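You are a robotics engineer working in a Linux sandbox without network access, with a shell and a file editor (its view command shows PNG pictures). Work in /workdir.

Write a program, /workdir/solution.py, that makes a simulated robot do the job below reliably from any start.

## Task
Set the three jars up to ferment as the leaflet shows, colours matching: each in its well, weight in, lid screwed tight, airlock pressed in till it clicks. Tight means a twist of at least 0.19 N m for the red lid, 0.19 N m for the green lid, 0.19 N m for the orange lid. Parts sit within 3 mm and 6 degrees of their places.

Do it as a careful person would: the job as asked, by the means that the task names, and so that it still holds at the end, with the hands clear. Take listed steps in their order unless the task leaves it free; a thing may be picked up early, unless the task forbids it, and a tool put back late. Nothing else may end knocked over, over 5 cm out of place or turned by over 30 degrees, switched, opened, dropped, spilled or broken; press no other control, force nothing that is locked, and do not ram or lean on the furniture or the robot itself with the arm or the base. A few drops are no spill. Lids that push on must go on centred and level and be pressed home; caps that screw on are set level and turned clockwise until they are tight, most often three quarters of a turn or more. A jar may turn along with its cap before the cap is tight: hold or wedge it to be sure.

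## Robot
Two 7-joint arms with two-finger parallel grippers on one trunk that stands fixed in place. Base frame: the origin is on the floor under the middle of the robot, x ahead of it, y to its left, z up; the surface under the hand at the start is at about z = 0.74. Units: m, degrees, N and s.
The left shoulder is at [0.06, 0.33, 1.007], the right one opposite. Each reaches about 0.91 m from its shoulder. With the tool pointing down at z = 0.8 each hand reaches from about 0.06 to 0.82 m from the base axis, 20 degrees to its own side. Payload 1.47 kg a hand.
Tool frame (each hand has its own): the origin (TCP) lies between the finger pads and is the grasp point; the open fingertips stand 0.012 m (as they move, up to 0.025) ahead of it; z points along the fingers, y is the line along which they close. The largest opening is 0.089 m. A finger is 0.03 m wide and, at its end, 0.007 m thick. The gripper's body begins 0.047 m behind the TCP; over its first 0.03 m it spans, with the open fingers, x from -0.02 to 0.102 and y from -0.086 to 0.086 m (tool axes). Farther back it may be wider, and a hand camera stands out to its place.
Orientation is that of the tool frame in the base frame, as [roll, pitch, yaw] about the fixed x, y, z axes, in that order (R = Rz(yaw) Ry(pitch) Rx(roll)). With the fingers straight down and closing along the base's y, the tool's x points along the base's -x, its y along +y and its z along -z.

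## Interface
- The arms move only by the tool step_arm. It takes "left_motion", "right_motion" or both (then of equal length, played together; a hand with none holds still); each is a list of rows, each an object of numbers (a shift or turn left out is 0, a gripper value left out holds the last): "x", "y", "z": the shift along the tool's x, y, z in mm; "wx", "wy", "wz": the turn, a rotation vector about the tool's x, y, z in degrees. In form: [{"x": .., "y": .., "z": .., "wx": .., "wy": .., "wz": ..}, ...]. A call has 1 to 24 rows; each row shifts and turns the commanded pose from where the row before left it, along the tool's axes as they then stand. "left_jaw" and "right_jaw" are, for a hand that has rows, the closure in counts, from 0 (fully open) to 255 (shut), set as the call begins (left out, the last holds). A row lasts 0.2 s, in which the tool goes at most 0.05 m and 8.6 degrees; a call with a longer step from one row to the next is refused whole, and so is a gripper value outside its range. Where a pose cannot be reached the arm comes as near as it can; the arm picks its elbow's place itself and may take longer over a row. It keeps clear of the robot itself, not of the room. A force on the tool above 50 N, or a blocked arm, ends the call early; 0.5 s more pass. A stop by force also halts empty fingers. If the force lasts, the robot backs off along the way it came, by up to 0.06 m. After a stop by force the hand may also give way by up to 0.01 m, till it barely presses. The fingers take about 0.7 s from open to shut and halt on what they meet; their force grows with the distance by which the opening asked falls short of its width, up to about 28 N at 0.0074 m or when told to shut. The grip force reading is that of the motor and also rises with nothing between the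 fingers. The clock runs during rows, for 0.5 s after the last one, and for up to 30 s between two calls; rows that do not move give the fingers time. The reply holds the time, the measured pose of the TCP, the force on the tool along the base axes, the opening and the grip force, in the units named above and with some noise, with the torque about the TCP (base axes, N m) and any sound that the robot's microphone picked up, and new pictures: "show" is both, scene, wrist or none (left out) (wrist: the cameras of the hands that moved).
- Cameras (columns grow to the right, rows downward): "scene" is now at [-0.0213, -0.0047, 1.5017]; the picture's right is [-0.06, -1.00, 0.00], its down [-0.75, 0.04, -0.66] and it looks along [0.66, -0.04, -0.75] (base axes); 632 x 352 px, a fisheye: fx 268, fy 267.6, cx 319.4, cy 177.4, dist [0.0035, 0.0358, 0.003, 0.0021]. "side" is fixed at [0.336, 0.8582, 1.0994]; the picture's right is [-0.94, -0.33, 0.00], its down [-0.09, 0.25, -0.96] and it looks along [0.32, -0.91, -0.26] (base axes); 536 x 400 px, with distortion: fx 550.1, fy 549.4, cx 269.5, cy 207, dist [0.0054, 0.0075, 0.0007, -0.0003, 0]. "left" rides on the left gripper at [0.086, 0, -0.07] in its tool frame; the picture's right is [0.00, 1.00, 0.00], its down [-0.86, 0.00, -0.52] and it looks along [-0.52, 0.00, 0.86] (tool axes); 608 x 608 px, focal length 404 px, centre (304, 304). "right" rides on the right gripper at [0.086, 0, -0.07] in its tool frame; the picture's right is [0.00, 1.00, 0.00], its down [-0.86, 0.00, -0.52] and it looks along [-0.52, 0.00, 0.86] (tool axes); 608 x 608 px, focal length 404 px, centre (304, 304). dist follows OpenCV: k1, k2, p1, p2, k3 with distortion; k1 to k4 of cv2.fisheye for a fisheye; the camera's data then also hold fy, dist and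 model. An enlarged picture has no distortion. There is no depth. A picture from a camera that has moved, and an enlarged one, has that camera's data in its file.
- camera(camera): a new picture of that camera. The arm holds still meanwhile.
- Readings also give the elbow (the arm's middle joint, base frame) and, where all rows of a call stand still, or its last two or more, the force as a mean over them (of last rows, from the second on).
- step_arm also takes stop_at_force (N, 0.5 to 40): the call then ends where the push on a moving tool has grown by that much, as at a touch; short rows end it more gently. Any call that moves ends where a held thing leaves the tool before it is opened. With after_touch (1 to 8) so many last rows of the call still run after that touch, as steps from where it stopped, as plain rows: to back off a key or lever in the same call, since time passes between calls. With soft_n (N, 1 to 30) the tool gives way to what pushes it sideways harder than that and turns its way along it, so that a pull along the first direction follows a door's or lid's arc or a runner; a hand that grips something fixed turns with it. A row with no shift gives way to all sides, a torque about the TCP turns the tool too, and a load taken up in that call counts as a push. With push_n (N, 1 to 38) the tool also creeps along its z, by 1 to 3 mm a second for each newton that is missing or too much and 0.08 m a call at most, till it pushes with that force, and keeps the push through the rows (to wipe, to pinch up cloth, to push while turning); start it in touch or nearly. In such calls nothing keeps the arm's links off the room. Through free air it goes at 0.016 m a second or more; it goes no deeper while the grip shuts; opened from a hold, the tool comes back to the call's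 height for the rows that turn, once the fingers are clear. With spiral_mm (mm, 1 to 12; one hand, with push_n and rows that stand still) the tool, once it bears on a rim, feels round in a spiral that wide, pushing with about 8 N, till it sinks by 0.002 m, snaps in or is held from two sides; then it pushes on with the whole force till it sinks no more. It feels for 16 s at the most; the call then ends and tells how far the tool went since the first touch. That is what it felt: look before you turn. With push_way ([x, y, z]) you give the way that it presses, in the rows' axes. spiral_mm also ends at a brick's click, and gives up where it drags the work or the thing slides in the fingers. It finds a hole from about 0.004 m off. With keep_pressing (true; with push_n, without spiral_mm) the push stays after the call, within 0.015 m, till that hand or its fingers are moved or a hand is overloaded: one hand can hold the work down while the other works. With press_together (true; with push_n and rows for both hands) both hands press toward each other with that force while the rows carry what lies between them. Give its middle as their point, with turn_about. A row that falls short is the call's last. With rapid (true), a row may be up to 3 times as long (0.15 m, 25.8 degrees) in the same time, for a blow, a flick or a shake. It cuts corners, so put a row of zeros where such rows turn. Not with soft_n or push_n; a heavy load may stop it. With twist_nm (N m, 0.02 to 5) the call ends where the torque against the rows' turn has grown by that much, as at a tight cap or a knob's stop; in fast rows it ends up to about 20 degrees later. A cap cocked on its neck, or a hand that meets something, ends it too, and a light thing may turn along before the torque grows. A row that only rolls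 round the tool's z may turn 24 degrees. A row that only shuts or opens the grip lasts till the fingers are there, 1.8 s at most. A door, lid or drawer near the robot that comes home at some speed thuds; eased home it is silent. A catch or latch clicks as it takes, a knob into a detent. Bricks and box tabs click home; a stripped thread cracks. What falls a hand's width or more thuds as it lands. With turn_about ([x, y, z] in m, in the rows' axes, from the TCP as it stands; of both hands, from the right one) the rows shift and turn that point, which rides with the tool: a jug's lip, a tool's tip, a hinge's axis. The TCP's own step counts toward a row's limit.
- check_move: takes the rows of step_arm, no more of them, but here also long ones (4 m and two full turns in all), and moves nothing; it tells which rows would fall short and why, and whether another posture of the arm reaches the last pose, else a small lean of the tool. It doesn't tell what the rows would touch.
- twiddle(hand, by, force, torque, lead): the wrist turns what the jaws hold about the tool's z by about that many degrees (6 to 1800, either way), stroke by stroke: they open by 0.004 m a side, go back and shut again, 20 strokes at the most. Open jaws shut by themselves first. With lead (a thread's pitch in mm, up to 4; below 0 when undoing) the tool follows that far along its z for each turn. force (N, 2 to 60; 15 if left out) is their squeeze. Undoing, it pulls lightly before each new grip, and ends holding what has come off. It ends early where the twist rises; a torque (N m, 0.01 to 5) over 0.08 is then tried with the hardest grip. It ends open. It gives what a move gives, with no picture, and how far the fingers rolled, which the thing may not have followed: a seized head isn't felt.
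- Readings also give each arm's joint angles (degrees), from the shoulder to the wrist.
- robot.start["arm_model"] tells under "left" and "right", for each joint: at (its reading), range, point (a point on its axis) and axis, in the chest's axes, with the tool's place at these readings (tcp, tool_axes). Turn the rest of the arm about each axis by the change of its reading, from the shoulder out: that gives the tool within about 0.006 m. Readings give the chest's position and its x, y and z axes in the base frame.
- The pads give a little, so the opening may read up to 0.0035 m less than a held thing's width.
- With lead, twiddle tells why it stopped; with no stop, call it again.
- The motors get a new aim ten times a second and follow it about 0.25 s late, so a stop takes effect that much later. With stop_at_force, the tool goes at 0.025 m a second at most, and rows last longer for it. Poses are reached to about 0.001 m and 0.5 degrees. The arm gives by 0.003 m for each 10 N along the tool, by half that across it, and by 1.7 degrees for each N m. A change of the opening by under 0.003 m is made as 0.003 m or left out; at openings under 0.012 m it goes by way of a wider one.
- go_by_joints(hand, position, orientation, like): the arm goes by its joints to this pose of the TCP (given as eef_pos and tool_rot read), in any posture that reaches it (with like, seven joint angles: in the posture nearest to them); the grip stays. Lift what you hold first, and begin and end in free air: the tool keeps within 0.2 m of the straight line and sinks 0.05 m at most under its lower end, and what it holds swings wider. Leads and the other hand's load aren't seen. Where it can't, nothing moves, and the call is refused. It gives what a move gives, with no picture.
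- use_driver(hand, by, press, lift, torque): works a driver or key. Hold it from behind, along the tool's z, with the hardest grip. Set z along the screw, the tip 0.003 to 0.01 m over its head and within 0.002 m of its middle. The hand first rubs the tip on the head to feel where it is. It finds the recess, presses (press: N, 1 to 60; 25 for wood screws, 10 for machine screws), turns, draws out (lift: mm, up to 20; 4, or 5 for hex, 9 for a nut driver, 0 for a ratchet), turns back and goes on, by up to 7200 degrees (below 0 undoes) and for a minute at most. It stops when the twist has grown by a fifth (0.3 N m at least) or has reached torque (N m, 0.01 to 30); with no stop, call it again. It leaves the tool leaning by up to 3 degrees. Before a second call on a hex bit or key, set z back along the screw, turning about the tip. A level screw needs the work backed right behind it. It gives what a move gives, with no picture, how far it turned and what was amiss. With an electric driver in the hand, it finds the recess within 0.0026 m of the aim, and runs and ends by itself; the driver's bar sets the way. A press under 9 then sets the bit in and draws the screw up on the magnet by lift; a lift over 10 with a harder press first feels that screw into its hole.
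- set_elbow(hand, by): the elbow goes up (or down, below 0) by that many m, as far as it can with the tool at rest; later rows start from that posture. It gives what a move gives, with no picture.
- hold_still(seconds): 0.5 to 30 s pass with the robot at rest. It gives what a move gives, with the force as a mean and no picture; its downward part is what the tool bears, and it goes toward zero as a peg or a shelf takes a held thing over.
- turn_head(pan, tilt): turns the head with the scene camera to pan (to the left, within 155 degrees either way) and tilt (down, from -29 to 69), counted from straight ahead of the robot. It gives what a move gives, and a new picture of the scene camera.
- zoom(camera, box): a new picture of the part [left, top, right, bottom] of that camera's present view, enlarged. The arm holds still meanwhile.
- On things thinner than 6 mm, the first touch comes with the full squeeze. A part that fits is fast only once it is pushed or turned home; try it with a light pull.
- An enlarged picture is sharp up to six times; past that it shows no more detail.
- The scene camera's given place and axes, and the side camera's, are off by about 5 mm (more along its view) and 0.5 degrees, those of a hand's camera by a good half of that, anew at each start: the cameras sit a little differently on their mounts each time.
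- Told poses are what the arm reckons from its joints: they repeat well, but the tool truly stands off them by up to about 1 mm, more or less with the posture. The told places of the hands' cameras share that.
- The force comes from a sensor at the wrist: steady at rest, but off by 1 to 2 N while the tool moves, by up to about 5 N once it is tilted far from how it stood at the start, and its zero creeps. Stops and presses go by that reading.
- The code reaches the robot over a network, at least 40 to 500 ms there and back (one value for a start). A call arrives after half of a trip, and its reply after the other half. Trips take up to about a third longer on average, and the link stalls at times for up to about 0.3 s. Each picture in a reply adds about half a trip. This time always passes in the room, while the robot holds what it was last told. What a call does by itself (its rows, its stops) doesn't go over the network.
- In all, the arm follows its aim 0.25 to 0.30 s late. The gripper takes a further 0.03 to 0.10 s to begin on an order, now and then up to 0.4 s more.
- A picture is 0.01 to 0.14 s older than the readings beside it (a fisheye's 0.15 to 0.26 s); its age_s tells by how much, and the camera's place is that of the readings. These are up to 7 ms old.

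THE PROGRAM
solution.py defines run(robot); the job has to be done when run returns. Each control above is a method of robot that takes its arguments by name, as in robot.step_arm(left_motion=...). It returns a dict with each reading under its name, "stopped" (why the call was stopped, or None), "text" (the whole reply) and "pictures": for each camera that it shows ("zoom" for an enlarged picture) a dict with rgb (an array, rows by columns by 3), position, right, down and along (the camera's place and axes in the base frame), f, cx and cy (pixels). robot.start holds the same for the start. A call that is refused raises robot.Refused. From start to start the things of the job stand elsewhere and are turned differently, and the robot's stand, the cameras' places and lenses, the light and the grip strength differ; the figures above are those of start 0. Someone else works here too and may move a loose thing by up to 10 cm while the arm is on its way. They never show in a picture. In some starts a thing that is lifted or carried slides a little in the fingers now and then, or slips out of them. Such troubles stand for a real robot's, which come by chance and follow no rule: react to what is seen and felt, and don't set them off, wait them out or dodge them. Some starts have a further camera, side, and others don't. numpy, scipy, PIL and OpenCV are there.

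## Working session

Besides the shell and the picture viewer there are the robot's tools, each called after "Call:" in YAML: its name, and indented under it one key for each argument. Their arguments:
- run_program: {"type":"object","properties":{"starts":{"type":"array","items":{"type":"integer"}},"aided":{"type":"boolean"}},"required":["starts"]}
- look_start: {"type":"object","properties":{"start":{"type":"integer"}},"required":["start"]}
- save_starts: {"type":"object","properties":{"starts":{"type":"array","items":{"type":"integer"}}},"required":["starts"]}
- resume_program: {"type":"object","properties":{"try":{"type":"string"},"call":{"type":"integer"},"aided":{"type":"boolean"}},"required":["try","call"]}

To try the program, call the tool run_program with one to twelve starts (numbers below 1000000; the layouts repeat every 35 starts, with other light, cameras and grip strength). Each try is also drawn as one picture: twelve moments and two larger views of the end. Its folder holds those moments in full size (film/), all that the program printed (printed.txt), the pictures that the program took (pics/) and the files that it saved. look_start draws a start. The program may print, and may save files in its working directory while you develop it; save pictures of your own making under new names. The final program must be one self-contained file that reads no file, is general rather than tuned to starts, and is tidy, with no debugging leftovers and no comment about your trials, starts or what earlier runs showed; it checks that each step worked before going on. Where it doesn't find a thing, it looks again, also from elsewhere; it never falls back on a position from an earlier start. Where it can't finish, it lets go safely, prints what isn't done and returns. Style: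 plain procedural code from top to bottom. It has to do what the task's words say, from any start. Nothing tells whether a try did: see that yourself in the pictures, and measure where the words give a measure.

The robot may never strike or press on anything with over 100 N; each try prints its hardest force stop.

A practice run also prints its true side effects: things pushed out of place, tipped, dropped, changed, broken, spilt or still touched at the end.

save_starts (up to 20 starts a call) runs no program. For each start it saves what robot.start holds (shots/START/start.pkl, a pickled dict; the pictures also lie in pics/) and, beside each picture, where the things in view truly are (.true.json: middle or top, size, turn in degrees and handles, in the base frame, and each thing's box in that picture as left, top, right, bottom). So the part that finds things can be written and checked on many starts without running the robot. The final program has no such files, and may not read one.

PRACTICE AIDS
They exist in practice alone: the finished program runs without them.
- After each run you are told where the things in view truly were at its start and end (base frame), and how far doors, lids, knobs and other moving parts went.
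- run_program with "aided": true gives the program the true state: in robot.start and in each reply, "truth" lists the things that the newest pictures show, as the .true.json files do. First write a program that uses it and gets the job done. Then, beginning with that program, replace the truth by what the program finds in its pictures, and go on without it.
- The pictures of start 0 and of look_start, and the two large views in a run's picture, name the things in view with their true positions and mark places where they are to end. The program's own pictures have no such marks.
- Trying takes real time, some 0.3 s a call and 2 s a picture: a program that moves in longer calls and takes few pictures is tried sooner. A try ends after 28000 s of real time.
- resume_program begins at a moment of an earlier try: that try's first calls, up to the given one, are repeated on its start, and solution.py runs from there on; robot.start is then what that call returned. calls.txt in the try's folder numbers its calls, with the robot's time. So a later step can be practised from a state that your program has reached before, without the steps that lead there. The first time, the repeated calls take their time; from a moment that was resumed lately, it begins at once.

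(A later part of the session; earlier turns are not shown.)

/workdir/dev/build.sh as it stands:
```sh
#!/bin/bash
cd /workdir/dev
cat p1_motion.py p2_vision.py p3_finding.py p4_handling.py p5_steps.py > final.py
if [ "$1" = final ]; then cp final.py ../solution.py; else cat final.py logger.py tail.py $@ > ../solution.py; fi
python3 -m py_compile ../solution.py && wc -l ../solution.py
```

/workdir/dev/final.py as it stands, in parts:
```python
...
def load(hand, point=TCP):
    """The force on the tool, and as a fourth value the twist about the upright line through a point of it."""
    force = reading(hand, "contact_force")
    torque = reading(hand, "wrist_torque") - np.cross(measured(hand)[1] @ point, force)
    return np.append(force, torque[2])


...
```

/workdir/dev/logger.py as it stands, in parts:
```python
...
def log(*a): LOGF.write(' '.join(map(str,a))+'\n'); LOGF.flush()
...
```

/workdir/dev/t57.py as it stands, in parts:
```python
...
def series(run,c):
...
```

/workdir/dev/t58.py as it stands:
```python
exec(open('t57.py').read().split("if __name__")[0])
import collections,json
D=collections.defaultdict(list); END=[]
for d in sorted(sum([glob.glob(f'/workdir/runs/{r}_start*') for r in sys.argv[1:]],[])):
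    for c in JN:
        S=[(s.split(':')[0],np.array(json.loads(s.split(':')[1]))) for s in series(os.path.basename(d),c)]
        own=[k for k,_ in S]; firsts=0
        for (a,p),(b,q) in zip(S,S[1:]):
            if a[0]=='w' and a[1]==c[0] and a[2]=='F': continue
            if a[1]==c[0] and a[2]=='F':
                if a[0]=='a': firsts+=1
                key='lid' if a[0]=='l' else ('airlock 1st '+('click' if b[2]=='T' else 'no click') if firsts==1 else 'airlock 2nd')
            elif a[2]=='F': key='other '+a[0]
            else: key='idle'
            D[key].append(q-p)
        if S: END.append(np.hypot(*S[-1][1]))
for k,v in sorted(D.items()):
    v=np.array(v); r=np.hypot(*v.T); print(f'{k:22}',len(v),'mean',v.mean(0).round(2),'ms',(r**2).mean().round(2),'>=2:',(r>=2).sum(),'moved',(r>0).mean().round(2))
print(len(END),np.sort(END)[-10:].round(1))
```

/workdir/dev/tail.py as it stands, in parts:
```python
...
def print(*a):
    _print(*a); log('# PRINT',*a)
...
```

Call:
run_program:
  starts: [185,64,55,56,57,58,59,60,61,62,63,65]
  aided: true

```text
start 185: the program ran to its end; ended at 906 s after 539 calls; force stops 0; side effects: none; picture: runs/049_start185/film.png
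truly, at the start (base frame, m): jar board middle [0.722, -0.059, 0.754], turned -90.0 degrees; beet jar middle [0.836, 0.237, 0.794], turned -53.0 degrees; glass weight middle [0.45, 0.264, 0.751], turned -59.0 degrees; bean jar middle [0.693, 0.292, 0.794], turned -72.0 degrees; glass weight middle [0.588, 0.253, 0.751], turned -100.0 degrees; carrot jar middle [0.707, 0.172, 0.794], turned -98.0 degrees; glass weight middle [0.542, 0.029, 0.751], turned -106.0 degrees; red lid middle [0.494, -0.393, 0.75], turned -122.0 degrees; red airlock middle [0.732, -0.361, 0.793], turned -69.0 degrees; green lid middle [0.615, -0.38, 0.75], turned -84.0 degrees; green airlock middle [0.757, -0.427, 0.793], turned -69.0 degrees; orange lid middle [0.566, -0.134, 0.75], turned -57.0 degrees; orange airlock middle [0.708, -0.296, 0.793], turned -69.0 degrees; airlock stand middle [0.732, -0.361, 0.754], turned -69.0 degrees; leaflet middle [0.923, -0.184, 0.873], turned -95.0 degrees
truly, at the end (base frame, m): jar board middle [0.723, -0.058, 0.754], turned -90.0 degrees; beet jar middle [0.723, 0.048, 0.802], turned -77.0 degrees; glass weight middle [0.722, -0.056, 0.829], turned -103.0 degrees; bean jar middle [0.722, -0.057, 0.802], turned -112.0 degrees; glass weight middle [0.722, 0.048, 0.829], turned -113.0 degrees; carrot jar middle [0.724, -0.162, 0.802], turned -149.0 degrees; glass weight middle [0.724, -0.16, 0.829], turned -121.0 degrees; red lid middle [0.723, 0.048, 0.854], turned -120.0 degrees; red airlock middle [0.723, 0.048, 0.89], turned 7.0 degrees; green lid middle [0.722, -0.057, 0.854], turned -79.0 degrees; green airlock middle [0.722, -0.057, 0.89], turned -34.0 degrees; orange lid middle [0.724, -0.162, 0.854], turned -96.0 degrees; orange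 airlock middle [0.724, -0.162, 0.89], turned -55.0 degrees
All three jars are set up.
calls 539 t 906.2 real 1301 cpu 48

start 64: the program ran to its end; ended at 1040 s after 574 calls; force stops 0; side effects: none; picture: runs/049_start64/film.png
truly, at the start (base frame, m): jar board middle [0.685, -0.05, 0.754], turned -90.0 degrees; beet jar middle [0.83, 0.159, 0.794], turned -62.0 degrees; glass weight middle [0.457, 0.218, 0.751], turned -104.0 degrees; bean jar middle [0.796, 0.377, 0.794], turned -108.0 degrees; glass weight middle [0.599, 0.246, 0.751], turned -82.0 degrees; carrot jar middle [0.687, 0.197, 0.794], turned -110.0 degrees; glass weight middle [0.578, 0.059, 0.751], turned -84.0 degrees; red lid middle [0.531, -0.456, 0.75], turned -60.0 degrees; red airlock middle [0.761, -0.367, 0.793], turned -91.0 degrees; green lid middle [0.526, -0.254, 0.75], turned -112.0 degrees; green airlock middle [0.761, -0.437, 0.793], turned -91.0 degrees; orange lid middle [0.652, -0.277, 0.75], turned -78.0 degrees; orange airlock middle [0.762, -0.297, 0.793], turned -91.0 degrees; airlock stand middle [0.761, -0.367, 0.754], turned -91.0 degrees; leaflet middle [0.912, -0.301, 0.873], turned -88.0 degrees
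truly, at the end (base frame, m): jar board middle [0.687, -0.049, 0.754], turned -90.0 degrees; beet jar middle [0.687, 0.057, 0.802], turned -72.0 degrees; glass weight middle [0.688, -0.047, 0.829], turned -147.0 degrees; bean jar middle [0.687, -0.048, 0.802], turned -146.0 degrees; glass weight middle [0.687, 0.057, 0.829], turned -92.0 degrees; carrot jar middle [0.687, -0.153, 0.802], turned -137.0 degrees; glass weight middle [0.687, -0.154, 0.829], turned 137.0 degrees; red lid middle [0.687, 0.057, 0.854], turned -53.0 degrees; red airlock middle [0.687, 0.057, 0.89], turned -3.0 degrees; green lid middle [0.687, -0.048, 0.854], turned -148.0 degrees; green airlock middle [0.687, -0.048, 0.89], turned -52.0 degrees; orange lid middle [0.687, -0.153, 0.854], turned -46.0 degrees; orange airlock middle [0.687, -0.153, 0.89], turned -75.0 degrees
All three jars are set up.
calls 574 t 1039.4 real 1426 cpu 46

start 55: the program ran to its end; ended at 1062 s after 582 calls; force stops 0; side effects: none; picture: runs/049_start55/film.png
truly, at the start (base frame, m): jar board middle [0.695, -0.044, 0.754], turned -90.0 degrees; beet jar middle [0.841, 0.244, 0.794], turned -74.0 degrees; glass weight middle [0.514, 0.3, 0.751], turned -57.0 degrees; bean jar middle [0.668, 0.325, 0.794], turned -101.0 degrees; glass weight middle [0.631, 0.24, 0.751], turned -110.0 degrees; carrot jar middle [0.847, 0.13, 0.794], turned -81.0 degrees; glass weight middle [0.501, 0.046, 0.751], turned -66.0 degrees; red lid middle [0.468, -0.347, 0.75], turned -79.0 degrees; red airlock middle [0.767, -0.358, 0.793], turned -91.0 degrees; green lid middle [0.624, -0.393, 0.75], turned -60.0 degrees; green airlock middle [0.766, -0.428, 0.793], turned -91.0 degrees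; orange lid middle [0.585, -0.152, 0.75], turned -111.0 degrees; orange airlock middle [0.769, -0.288, 0.793], turned -91.0 degrees
truly, at the end (base frame, m): jar board middle [0.697, -0.044, 0.754], turned -90.0 degrees; beet jar middle [0.698, 0.062, 0.802], turned -100.0 degrees; glass weight middle [0.697, -0.046, 0.829], turned -99.0 degrees; bean jar middle [0.698, -0.045, 0.802], turned -137.0 degrees; glass weight middle [0.698, 0.062, 0.829], turned -121.0 degrees; carrot jar middle [0.698, -0.149, 0.802], turned -138.0 degrees; glass weight middle [0.697, -0.147, 0.829], turned -100.0 degrees; red lid middle [0.698, 0.062, 0.854], turned -90.0 degrees; red airlock middle [0.698, 0.062, 0.89], turned 1.0 degrees; green lid middle [0.698, -0.045, 0.854], turned -78.0 degrees; green airlock middle [0.698, -0.045, 0.89], turned -52.0 degrees; orange lid middle [0.698, -0.149, 0.854], turned 58.0 degrees; orange airlock middle [0.698, -0.149, 0.89], turned -77.0 degrees
All three jars are set up.
calls 582 t 1062.3 real 1507 cpu 51

start 56: the program ran to its end; ended at 990 s after 609 calls; force stops 0; side effects: none; picture: runs/049_start56/film.png
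truly, at the start (base frame, m): jar board middle [0.675, -0.04, 0.754], turned -92.0 degrees; beet jar middle [0.857, 0.284, 0.794], turned -50.0 degrees; glass weight middle [0.499, 0.301, 0.751], turned -63.0 degrees; bean jar middle [0.68, 0.343, 0.794], turned -81.0 degrees; glass weight middle [0.479, 0.215, 0.751], turned -71.0 degrees; carrot jar middle [0.858, 0.118, 0.794], turned -76.0 degrees; glass weight middle [0.5, 0.024, 0.751], turned -65.0 degrees; red lid middle [0.472, -0.395, 0.75], turned -124.0 degrees; red airlock middle [0.737, -0.34, 0.793], turned -99.0 degrees; green lid middle [0.474, -0.267, 0.75], turned -75.0 degrees; green airlock middle [0.726, -0.409, 0.793], turned -99.0 degrees; orange lid middle [0.635, -0.291, 0.75], turned -88.0 degrees; orange airlock middle [0.747, -0.27, 0.793], turned -99.0 degrees; airlock stand middle [0.737, -0.34, 0.754], turned -99.0 degrees
truly, at the end (base frame, m): jar board middle [0.677, -0.04, 0.754], turned -92.0 degrees; beet jar middle [0.681, 0.067, 0.802], turned -79.0 degrees; glass weight middle [0.681, 0.066, 0.829], turned -93.0 degrees; bean jar middle [0.678, -0.039, 0.802], turned -122.0 degrees; glass weight middle [0.676, -0.041, 0.829], turned -101.0 degrees; carrot jar middle [0.675, -0.144, 0.802], turned -104.0 degrees; glass weight middle [0.674, -0.144, 0.829], turned -100.0 degrees; red lid middle [0.681, 0.067, 0.854], turned -121.0 degrees; red airlock middle [0.681, 0.067, 0.89], turned -123.0 degrees; green lid middle [0.678, -0.039, 0.854], turned -116.0 degrees; green airlock middle [0.678, -0.039, 0.89], turned -74.0 degrees; orange lid middle [0.675, -0.144, 0.854], turned -55.0 degrees; orange airlock middle [0.675, -0.144, 0.89], turned -84.0 degrees
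All three jars are set up.
calls 609 t 989.5 real 1427 cpu 46

start 57: the program ran to its end; ended at 1060 s after 579 calls; force stops 0; side effects: none; picture: runs/049_start57/film.png
truly, at the start (base frame, m): jar board middle [0.702, -0.063, 0.754], turned -91.0 degrees; beet jar middle [0.85, 0.29, 0.794], turned -80.0 degrees; glass weight middle [0.658, 0.282, 0.751], turned -73.0 degrees; bean jar middle [0.679, 0.375, 0.794], turned -75.0 degrees; glass weight middle [0.575, 0.274, 0.751], turned -56.0 degrees; carrot jar middle [0.836, 0.187, 0.794], turned -109.0 degrees; glass weight middle [0.583, 0.047, 0.751], turned -128.0 degrees; red lid middle [0.444, -0.402, 0.75], turned -70.0 degrees; red airlock middle [0.736, -0.354, 0.793], turned -107.0 degrees; green lid middle [0.523, -0.285, 0.75], turned -67.0 degrees; green airlock middle [0.716, -0.421, 0.793], turned -107.0 degrees; orange lid middle [0.546, -0.139, 0.75], turned -124.0 degrees; orange airlock middle [0.757, -0.287, 0.793], turned -107.0 degrees; airlock stand middle [0.736, -0.354, 0.754], turned -107.0 degrees
truly, at the end (base frame, m): jar board middle [0.704, -0.062, 0.754], turned -91.0 degrees; beet jar middle [0.706, 0.043, 0.802], turned -108.0 degrees; glass weight middle [0.706, 0.044, 0.829], turned -101.0 degrees; bean jar middle [0.704, -0.061, 0.802], turned -108.0 degrees; glass weight middle [0.704, -0.061, 0.829], turned -98.0 degrees; carrot jar middle [0.704, -0.167, 0.802], turned 179.0 degrees; glass weight middle [0.704, -0.166, 0.829], turned -163.0 degrees; red lid middle [0.706, 0.043, 0.854], turned -69.0 degrees; red airlock middle [0.706, 0.043, 0.89], turned -119.0 degrees; green lid middle [0.704, -0.061, 0.854], turned -92.0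 degrees; green airlock middle [0.704, -0.061, 0.89], turned -69.0 degrees; orange lid middle [0.704, -0.167, 0.854], turned -171.0 degrees; orange airlock middle [0.704, -0.167, 0.89], turned -78.0 degrees
All three jars are set up.
calls 579 t 1060.1 real 1483 cpu 51

start 58: the program ran to its end; ended at 1010 s after 529 calls; force stops 0; side effects: none; picture: runs/049_start58/film.png
truly, at the start (base frame, m): jar board middle [0.711, -0.046, 0.754], turned -90.0 degrees; beet jar middle [0.87, 0.169, 0.794], turned -42.0 degrees; glass weight middle [0.602, 0.341, 0.751], turned -105.0 degrees; bean jar middle [0.725, 0.422, 0.794], turned -80.0 degrees; glass weight middle [0.498, 0.126, 0.751], turned -99.0 degrees; carrot jar middle [0.663, 0.208, 0.794], turned -127.0 degrees; glass weight middle [0.56, 0.033, 0.751], turned -73.0 degrees; red lid middle [0.483, -0.341, 0.75], turned -101.0 degrees; red airlock middle [0.745, -0.387, 0.793], turned -93.0 degrees; green lid middle [0.646, -0.366, 0.75], turned -89.0 degrees; green airlock middle [0.741, -0.456, 0.793], turned -93.0 degrees; orange lid middle [0.601, -0.217, 0.75], turned -64.0 degrees; orange airlock middle [0.749, -0.317, 0.793], turned -93.0 degrees
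truly, at the end (base frame, m): jar board middle [0.713, -0.045, 0.754], turned -89.0 degrees; beet jar middle [0.713, 0.061, 0.802], turned -120.0 degrees; glass weight middle [0.713, 0.06, 0.829], turned -170.0 degrees; bean jar middle [0.713, -0.044, 0.802], turned -131.0 degrees; glass weight middle [0.714, -0.044, 0.829], turned -127.0 degrees; carrot jar middle [0.715, -0.149, 0.802], turned -153.0 degrees; glass weight middle [0.715, -0.149, 0.829], turned -107.0 degrees; red lid middle [0.713, 0.061, 0.854], turned -153.0 degrees; red airlock middle [0.713, 0.061, 0.89], turned -3.0 degrees; green lid middle [0.713, -0.044, 0.854], turned -140.0 degrees; green airlock middle [0.713, -0.044, 0.89], turned -55.0 degrees; orange lid middle [0.715, -0.149, 0.854], turned -77.0 degrees; orange airlock middle [0.715, -0.149, 0.89], turned -78.0 degrees
The red jar: it is no longer there.
All three jars are set up.
calls 529 t 1009.6 real 1416 cpu 47

start 59: the program ran to its end; ended at 1147 s after 585 calls; force stops 0; side effects: none; picture: runs/049_start59/film.png
truly, at the start (base frame, m): jar board middle [0.685, -0.05, 0.754], turned -90.0 degrees; beet jar middle [0.821, 0.291, 0.794], turned -70.0 degrees; glass weight middle [0.539, 0.292, 0.751], turned -99.0 degrees; bean jar middle [0.689, 0.302, 0.794], turned -97.0 degrees; glass weight middle [0.544, 0.224, 0.751], turned -117.0 degrees; carrot jar middle [0.83, 0.137, 0.794], turned -118.0 degrees; glass weight middle [0.663, 0.187, 0.751], turned -93.0 degrees; red lid middle [0.55, -0.455, 0.75], turned -78.0 degrees; red airlock middle [0.724, -0.338, 0.793], turned -100.0 degrees; green lid middle [0.492, -0.296, 0.75], turned -58.0 degrees; green airlock middle [0.712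, -0.407, 0.793], turned -100.0 degrees; orange lid middle [0.602, -0.265, 0.75], turned -80.0 degrees; orange airlock middle [0.737, -0.269, 0.793], turned -100.0 degrees; airlock stand middle [0.724, -0.338, 0.754], turned -100.0 degrees
truly, at the end (base frame, m): jar board middle [0.687, -0.049, 0.754], turned -90.0 degrees; beet jar middle [0.687, 0.057, 0.802], turned -98.0 degrees; glass weight middle [0.688, -0.048, 0.829], turned -149.0 degrees; bean jar middle [0.688, -0.048, 0.802], turned -133.0 degrees; glass weight middle [0.688, -0.154, 0.829], turned -154.0 degrees; carrot jar middle [0.687, -0.154, 0.802], turned -142.0 degrees; glass weight middle [0.688, 0.057, 0.829], turned -91.0 degrees; red lid middle [0.687, 0.057, 0.854], turned -74.0 degrees; red airlock middle [0.687, 0.057, 0.89], turned -114.0 degrees; green lid middle [0.688, -0.048, 0.854], turned -78.0 degrees; green airlock middle [0.688, -0.048, 0.89], turned -77.0 degrees; orange lid middle [0.687, -0.154, 0.854], turned -120.0 degrees; orange airlock middle [0.687, -0.154, 0.89], turned -54.0 degrees
All three jars are set up.
calls 585 t 1146.5 real 1592 cpu 57

start 60: the program ran to its end; ended at 1040 s after 597 calls; force stops 0; side effects: none; picture: runs/049_start60/film.png
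truly, at the start (base frame, m): jar board middle [0.701, -0.047, 0.754], turned -91.0 degrees; beet jar middle [0.88, 0.267, 0.794], turned -75.0 degrees; glass weight middle [0.627, 0.3, 0.751], turned -82.0 degrees; bean jar middle [0.641, 0.402, 0.794], turned -86.0 degrees; glass weight middle [0.454, 0.178, 0.751], turned -87.0 degrees; carrot jar middle [0.675, 0.206, 0.794], turned -127.0 degrees; glass weight middle [0.579, 0.044, 0.751], turned -53.0 degrees; red lid middle [0.464, -0.384, 0.75], turned -101.0 degrees; red airlock middle [0.77, -0.343, 0.793], turned -100.0 degrees; green lid middle [0.559, -0.366, 0.75], turned -71.0 degrees; green airlock middle [0.758, -0.412, 0.793], turned -100.0 degrees; orange lid middle [0.592, -0.144, 0.75], turned -114.0 degrees; orange airlock middle [0.781, -0.274, 0.793], turned -100.0 degrees
truly, at the end (base frame, m): jar board middle [0.703, -0.047, 0.754], turned -91.0 degrees; beet jar middle [0.706, 0.059, 0.802], turned -104.0 degrees; glass weight middle [0.706, 0.058, 0.829], turned -109.0 degrees; bean jar middle [0.704, -0.046, 0.802], turned -120.0 degrees; glass weight middle [0.704, -0.047, 0.829], turned -113.0 degrees; carrot jar middle [0.701, -0.151, 0.802], turned -155.0 degrees; glass weight middle [0.7, -0.152, 0.829], turned -88.0 degrees; red lid middle [0.706, 0.059, 0.854], turned -94.0 degrees; red airlock middle [0.706, 0.059, 0.89], turned -113.0 degrees; green lid middle [0.704, -0.046, 0.854], turned -92.0 degrees; green airlock middle [0.704, -0.046, 0.89], turned -76.0 degrees; orange lid middle [0.701, -0.151, 0.854], turned 50.0 degrees; orange airlock middle [0.701, -0.151, 0.89], turned -84.0 degrees
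All three jars are set up.
calls 597 t 1039.7 real 1524 cpu 45

start 61: the program ran to its end; ended at 1263 s after 652 calls; force stops 0; side effects: none; picture: runs/049_start61/film.png
truly, at the start (base frame, m): jar board middle [0.703, -0.063, 0.754], turned -89.0 degrees; beet jar middle [0.67, 0.287, 0.794], turned -107.0 degrees; glass weight middle [0.478, 0.238, 0.751], turned -57.0 degrees; bean jar middle [0.604, 0.392, 0.794], turned -54.0 degrees; glass weight middle [0.493, 0.166, 0.751], turned -87.0 degrees; carrot jar middle [0.726, 0.185, 0.794], turned -93.0 degrees; glass weight middle [0.593, 0.14, 0.751], turned -52.0 degrees; red lid middle [0.64, -0.47, 0.75], turned -77.0 degrees; red airlock middle [0.74, -0.378, 0.793], turned -86.0 degrees; green lid middle [0.522, -0.35, 0.75], turned -128.0 degrees; green airlock middle [0.745, -0.448, 0.793], turned -86.0 degrees; orange lid middle [0.488, -0.161, 0.75], turned -92.0 degrees; orange airlock middle [0.735, -0.308, 0.793], turned -86.0 degrees
truly, at the end (base frame, m): jar board middle [0.704, -0.062, 0.754], turned -89.0 degrees; beet jar middle [0.704, 0.044, 0.802], turned -132.0 degrees; glass weight middle [0.705, -0.062, 0.829], turned -106.0 degrees; bean jar middle [0.704, -0.062, 0.802], turned -93.0 degrees; glass weight middle [0.705, -0.167, 0.829], turned -90.0 degrees; carrot jar middle [0.705, -0.166, 0.802], turned -104.0 degrees; glass weight middle [0.704, 0.044, 0.829], turned -65.0 degrees; red lid middle [0.704, 0.044, 0.854], turned -58.0 degrees; red airlock middle [0.704, 0.044, 0.89], turned 3.0 degrees; green lid middle [0.704, -0.062, 0.854], turned -157.0 degrees; green airlock middle [0.704, -0.062, 0.89], turned -49.0 degrees;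 orange lid middle [0.705, -0.166, 0.854], turned -136.0 degrees; orange airlock middle [0.705, -0.166, 0.89], turned -72.0 degrees
The green jar: it slipped out of the fingers.
The orange weight: it slipped out of the fingers.
All three jars are set up.
calls 652 t 1263.2 real 1633 cpu 68

start 62: the program ran to its end; ended at 1163 s after 607 calls; force stops 0; side effects: none; picture: runs/049_start62/film.png
truly, at the start (base frame, m): jar board middle [0.715, -0.058, 0.754], turned -93.0 degrees; beet jar middle [0.874, 0.159, 0.794], turned -87.0 degrees; glass weight middle [0.711, 0.349, 0.751], turned -65.0 degrees; bean jar middle [0.619, 0.396, 0.794], turned -70.0 degrees; glass weight middle [0.633, 0.234, 0.751], turned -104.0 degrees; carrot jar middle [0.712, 0.229, 0.794], turned -82.0 degrees; glass weight middle [0.536, 0.145, 0.751], turned -61.0 degrees; red lid middle [0.502, -0.318, 0.75], turned -115.0 degrees; red airlock middle [0.757, -0.354, 0.793], turned -78.0 degrees; green lid middle [0.646, -0.371, 0.75], turned -74.0 degrees; green airlock middle [0.771, -0.422, 0.793], turned -78.0 degrees; orange lid middle [0.514, -0.118, 0.75], turned -81.0 degrees; orange airlock middle [0.743, -0.285, 0.793], turned -78.0 degrees
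truly, at the end (base frame, m): jar board middle [0.716, -0.058, 0.754], turned -93.0 degrees; beet jar middle [0.721, 0.048, 0.802], turned -95.0 degrees; glass weight middle [0.719, 0.048, 0.829], turned -94.0 degrees; bean jar middle [0.717, -0.057, 0.802], turned -109.0 degrees; glass weight middle [0.717, -0.057, 0.829], turned -154.0 degrees; carrot jar middle [0.712, -0.162, 0.802], turned -106.0 degrees; glass weight middle [0.712, -0.162, 0.829], turned -94.0 degrees; red lid middle [0.721, 0.048, 0.854], turned -125.0 degrees; red airlock middle [0.721, 0.048, 0.89], turned -6.0 degrees; green lid middle [0.717, -0.057, 0.854], turned -68.0 degrees; green airlock middle [0.717, -0.057, 0.89], turned -56.0 degrees; orange lid middle [0.712, -0.162, 0.854], turned -135.0 degrees; orange airlock middle [0.712, -0.162, 0.89], turned -34.0 degrees
The red jar: it slipped out of the fingers.
The red weight: it slipped out of the fingers.
All three jars are set up.
calls 607 t 1162.7 real 1545 cpu 57

start 63: the program ran to its end; ended at 1102 s after 605 calls; force stops 0; side effects: none; picture: runs/049_start63/film.png
truly, at the start (base frame, m): jar board middle [0.685, -0.05, 0.754], turned -90.0 degrees; beet jar middle [0.7, 0.279, 0.794], turned -106.0 degrees; glass weight middle [0.509, 0.28, 0.751], turned -72.0 degrees; bean jar middle [0.626, 0.386, 0.794], turned -75.0 degrees; glass weight middle [0.486, 0.113, 0.751], turned -127.0 degrees; carrot jar middle [0.853, 0.169, 0.794], turned -132.0 degrees; glass weight middle [0.578, 0.125, 0.751], turned -112.0 degrees; red lid middle [0.475, -0.334, 0.75], turned -71.0 degrees; red airlock middle [0.7, -0.402, 0.793], turned -84.0 degrees; green lid middle [0.572, -0.327, 0.75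], turned -93.0 degrees; green airlock middle [0.708, -0.472, 0.793], turned -84.0 degrees; orange lid middle [0.496, -0.147, 0.75], turned -116.0 degrees; orange airlock middle [0.692, -0.333, 0.793], turned -84.0 degrees
truly, at the end (base frame, m): jar board middle [0.686, -0.049, 0.754], turned -90.0 degrees; beet jar middle [0.686, 0.057, 0.802], turned -142.0 degrees; glass weight middle [0.686, 0.056, 0.829], turned -107.0 degrees; bean jar middle [0.686, -0.049, 0.802], turned -111.0 degrees; glass weight middle [0.687, -0.154, 0.829], turned -132.0 degrees; carrot jar middle [0.687, -0.154, 0.802], turned -163.0 degrees; glass weight middle [0.687, -0.049, 0.829], turned -108.0 degrees; red lid middle [0.686, 0.057, 0.854], turned -93.0 degrees; red airlock middle [0.686, 0.057, 0.89], turned 5.0 degrees; green lid middle [0.686, -0.049, 0.854], turned -143.0 degrees; green airlock middle [0.686, -0.049, 0.89], turned -45.0 degrees; orange lid middle [0.687, -0.154, 0.854], turned -180.0 degrees; orange airlock middle [0.687, -0.154, 0.89], turned -67.0 degrees; airlock stand middle [0.7, -0.402, 0.754], turned -84.0 degrees
The orange weight: it is no longer there.
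All three jars are set up.
calls 605 t 1101.6 real 1560 cpu 45

start 65: the program ran to its end; ended at 1077 s after 648 calls; force stops 0; side effects: none; picture: runs/049_start65/film.png
truly, at the start (base frame, m): jar board middle [0.719, -0.059, 0.754], turned -89.0 degrees; beet jar middle [0.881, 0.156, 0.794], turned -119.0 degrees; glass weight middle [0.651, 0.234, 0.751], turned -53.0 degrees; bean jar middle [0.831, 0.35, 0.794], turned -129.0 degrees; glass weight middle [0.571, 0.272, 0.751], turned -89.0 degrees; carrot jar middle [0.749, 0.215, 0.794], turned -80.0 degrees; glass weight middle [0.593, 0.126, 0.751], turned -119.0 degrees; red lid middle [0.637, -0.45, 0.75], turned -107.0 degrees; red airlock middle [0.731, -0.348, 0.793], turned -92.0 degrees; green lid middle [0.59, -0.342, 0.75], turned -78.0 degrees; green airlock middle [0.729, -0.418, 0.793], turned -92.0 degrees; orange lid middle [0.541, -0.194, 0.75], turned -99.0 degrees; orange airlock middle [0.733, -0.278, 0.793], turned -92.0 degrees
truly, at the end (base frame, m): jar board middle [0.72, -0.059, 0.754], turned -89.0 degrees; beet jar middle [0.718, 0.047, 0.802], turned -134.0 degrees; glass weight middle [0.718, 0.048, 0.829], turned -79.0 degrees; bean jar middle [0.72, -0.058, 0.802], turned -169.0 degrees; glass weight middle [0.72, -0.057, 0.829], turned -138.0 degrees; carrot jar middle [0.723, -0.163, 0.802], turned -106.0 degrees; glass weight middle [0.723, -0.164, 0.829], turned -179.0 degrees; red lid middle [0.718, 0.047, 0.854], turned -69.0 degrees; red airlock middle [0.718, 0.047, 0.89], turned -2.0 degrees; green lid middle [0.72, -0.058, 0.854], turned -103.0 degrees; green airlock middle [0.72, -0.058, 0.89], turned -55.0 degrees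; orange lid middle [0.723, -0.163, 0.854], turned -144.0 degrees; orange airlock middle [0.723, -0.163, 0.89], turned -125.0 degrees
The red weight: it slipped out of the fingers.
The red lid: it slipped out of the fingers.
All three jars are set up.
calls 648 t 1076.6 real 1516 cpu 62
```

```bash
cd /workdir/dev; cat > t59.py <<'E'
# hidden trouble in logged runs: wrong beliefs about loose things, bystanders moved, twists, hardest forces
import sys,pickle,glob,re,numpy as np,os
JN={'red':'beet jar','green':'bean jar','orange':'carrot jar'}
H={'jar':0.108,'weight':0.022,'lid':0.020,'airlock':0.083}
for d in sorted(sum([glob.glob(f'/workdir/runs/{r}_start*') for r in sys.argv[1:]],[])):
    P=pickle.load(open(d+'/pics.pkl','rb')); L=open(d+'/log.txt').read(); wrong={}
    first=int(re.findall(r'PIC (\d+)',L[:L.index('# LOOK')])[-1])
    for p in P:
        if p['n']<first: continue
        for (k,c),t in p['things'].items():
            if t['placed'] or k=='weight': continue
            T=[x for x in p['truth'] if x['name']==(JN[c] if k=='jar' else f'{c} {k}')]
            if T and T[0]['foot_top_z'][0]<0.76 and T[0]['tilt']<5:
                e=np.hypot(*((t['foot']+t['axis']*H[k]/2)-T[0]['centre'])[:2])
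                if e>0.02: wrong.setdefault(c[0]+k,[]).append(p['n'])
    by={}
    for name in ('airlock stand','leaflet','jar board'):
        S=[t for p in P for t in p['truth'] if t['name']==name]
        if S: by[name[-5:]]='%.0f/%.0f'%(1e3*np.hypot(*(np.array(S[-1]['centre'])-S[0]['centre'])[:2]),S[-1]['yaw']-S[0]['yaw'])
    tw=[max(eval(m)) for m in re.findall(r'# tighten True (\[.*?\])',L)]
    F=max(np.linalg.norm([float(v) for v in m]) for m in re.findall(r' F (\S+) (\S+) (\S+) T ',L))
    tilt=max(t['tilt'] for t in P[-1]['truth'] if t['name']!='leaflet')
    print(os.path.basename(d)[9:],*[k+v for k,v in by.items()],'twist',tw,'F%.0f'%F,'tilt',tilt,'wrong',{k:len(v) for k,v in wrong.items() if len(v)>2},set(re.findall(r'heard: ([a-z ,]+)',L)))
E
python3 t59.py 049 | cut -c1-200; python3 t58.py 049; python3 - <<'E'
exec(open('/workdir/dev/t57.py').read().split("if __name__")[0])
for run,c in (('049_start56','green'),('049_start55','orange'),('049_start185','orange'),('049_start62','red')): print(run,c,*series(run,c))
E
```

```text
185 stand0/0 aflet0/0 board1/0 twist [0.32, 0.31, 0.32] F29 tilt 0 wrong {} {'snap'}
55 stand0/0 aflet0/0 board2/0 twist [0.31, 0.34, 0.31] F30 tilt 0 wrong {} {'snap'}
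56 stand0/0 aflet0/0 board2/0 twist [0.29, 0.31, 0.32] F31 tilt 0 wrong {} {'snap'}
57 stand0/0 aflet0/0 board2/0 twist [0.33, 0.31, 0.28] F28 tilt 0 wrong {} {'snap'}
58 stand0/0 aflet0/0 board2/1 twist [0.33, 0.32, 0.32] F21 tilt 0 wrong {} {'snap'}
59 stand0/0 aflet0/0 board2/0 twist [0.3, 0.31, 0.3] F26 tilt 0 wrong {} {'snap'}
60 stand0/0 aflet0/0 board2/0 twist [0.32, 0.29, 0.3] F33 tilt 0 wrong {} {'snap'}
61 stand0/0 aflet0/0 board1/0 twist [0.28, 0.29, 0.32] F26 tilt 0 wrong {} {'thud stopped in row ', 'snap'}
62 stand0/0 aflet0/0 board1/0 twist [0.31, 0.3, 0.29] F30 tilt 0 wrong {} {'snap'}
63 stand0/0 aflet0/0 board1/0 twist [0.31, 0.3, 0.28] F27 tilt 0 wrong {} {'snap'}
64 stand0/0 aflet0/0 board2/0 twist [0.31, 0.31, 0.3] F28 tilt 0 wrong {} {'snap'}
65 stand0/0 aflet0/0 board1/0 twist [0.29, 0.34, 0.31] F32 tilt 0 wrong {} {'snap'}
airlock 1st click      13 mean [-0.08  0.08] ms 0.46 >=2: 0 moved 0.46
airlock 1st no click   23 mean [0.09 0.04] ms 0.57 >=2: 0 moved 0.48
airlock 2nd            23 mean [-0.17  0.09] ms 0.43 >=2: 0 moved 0.43
idle                   252 mean [0. 0.] ms 0.0 >=2: 0 moved 0.0
lid                    37 mean [-0.24 -0.16] ms 1.05 >=2: 2 moved 0.7
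other a                118 mean [-0.03  0.  ] ms 0.2 >=2: 0 moved 0.19
other l                74 mean [ 0.04 -0.04] ms 0.62 >=2: 0 moved 0.49
other w                61 mean [0.02 0.  ] ms 0.02 >=2: 0 moved 0.02
36 [1.  1.  1.  1.4 1.4 1.4 2.  2.  2.2 2.8]
049_start56 green wgF:[2,0] wgF:[-1,-1] wgT:[0,0] woF:[0,0] woF:[0,0] woT:[0,0] lrF:[0,0] lrT:[0,0] lgF:[0,0] lgT:[-2,-1] loF:[-2,-1] loT:[-1,-1] arF:[-1,-1] arF:[-2,-1] arT:[-2,-1] agF:[-2,-1] agF:[-1,-2] agT:[-2,-2] aoF:[-2,-2] aoF:[-2,-2] aoT:[-2,-2]
049_start55 orange woT:[0,1] lrF:[0,1] lrT:[0,0] lgF:[0,0] lgT:[0,1] loF:[0,1] loT:[-1,1] arF:[-1,1] arT:[-1,1] agF:[-1,1] agF:[0,1] agT:[0,1] aoF:[0,1] aoF:[-1,1] aoT:[-1,2]
049_start185 orange woT:[0,1] lrF:[0,1] lrT:[1,1] lgF:[1,1] lgT:[1,1] loF:[1,1] loT:[1,2] arF:[1,2] arF:[1,2] arT:[1,2] agF:[1,2] agT:[1,2] aoF:[1,2] aoT:[0,2]
049_start62 red wrF:[-2,-1] wrF:[-1,2] wrT:[-1,-1] wgF:[-1,-1] wgF:[-1,-1] wgT:[-1,-1] woF:[-1,-1] woT:[-1,-1] lrF:[-1,-1] lrT:[-2,-1] lgF:[-2,-1] lgT:[-2,-1] loF:[-2,-1] loT:[-2,-1] arF:[-2,-1] arF:[-2,0] arT:[-2,0] agF:[-2,0] agT:[-2,0] aoF:[-2,0] aoF:[-2,0] aoT:[-2,0]
```

```bash
cd /workdir/dev; ./build.sh final; cmp ../solution.py final.py; wc -l ../solution.py; awk 'length>120' ../solution.py | wc -l; grep -n -i -E "truth|trial|start [0-9]|run [0-9]|debug|open\(|pickle|imwrite|TODO" ../solution.py
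```

```text
1535 ../solution.py
1535 ../solution.py
0
```

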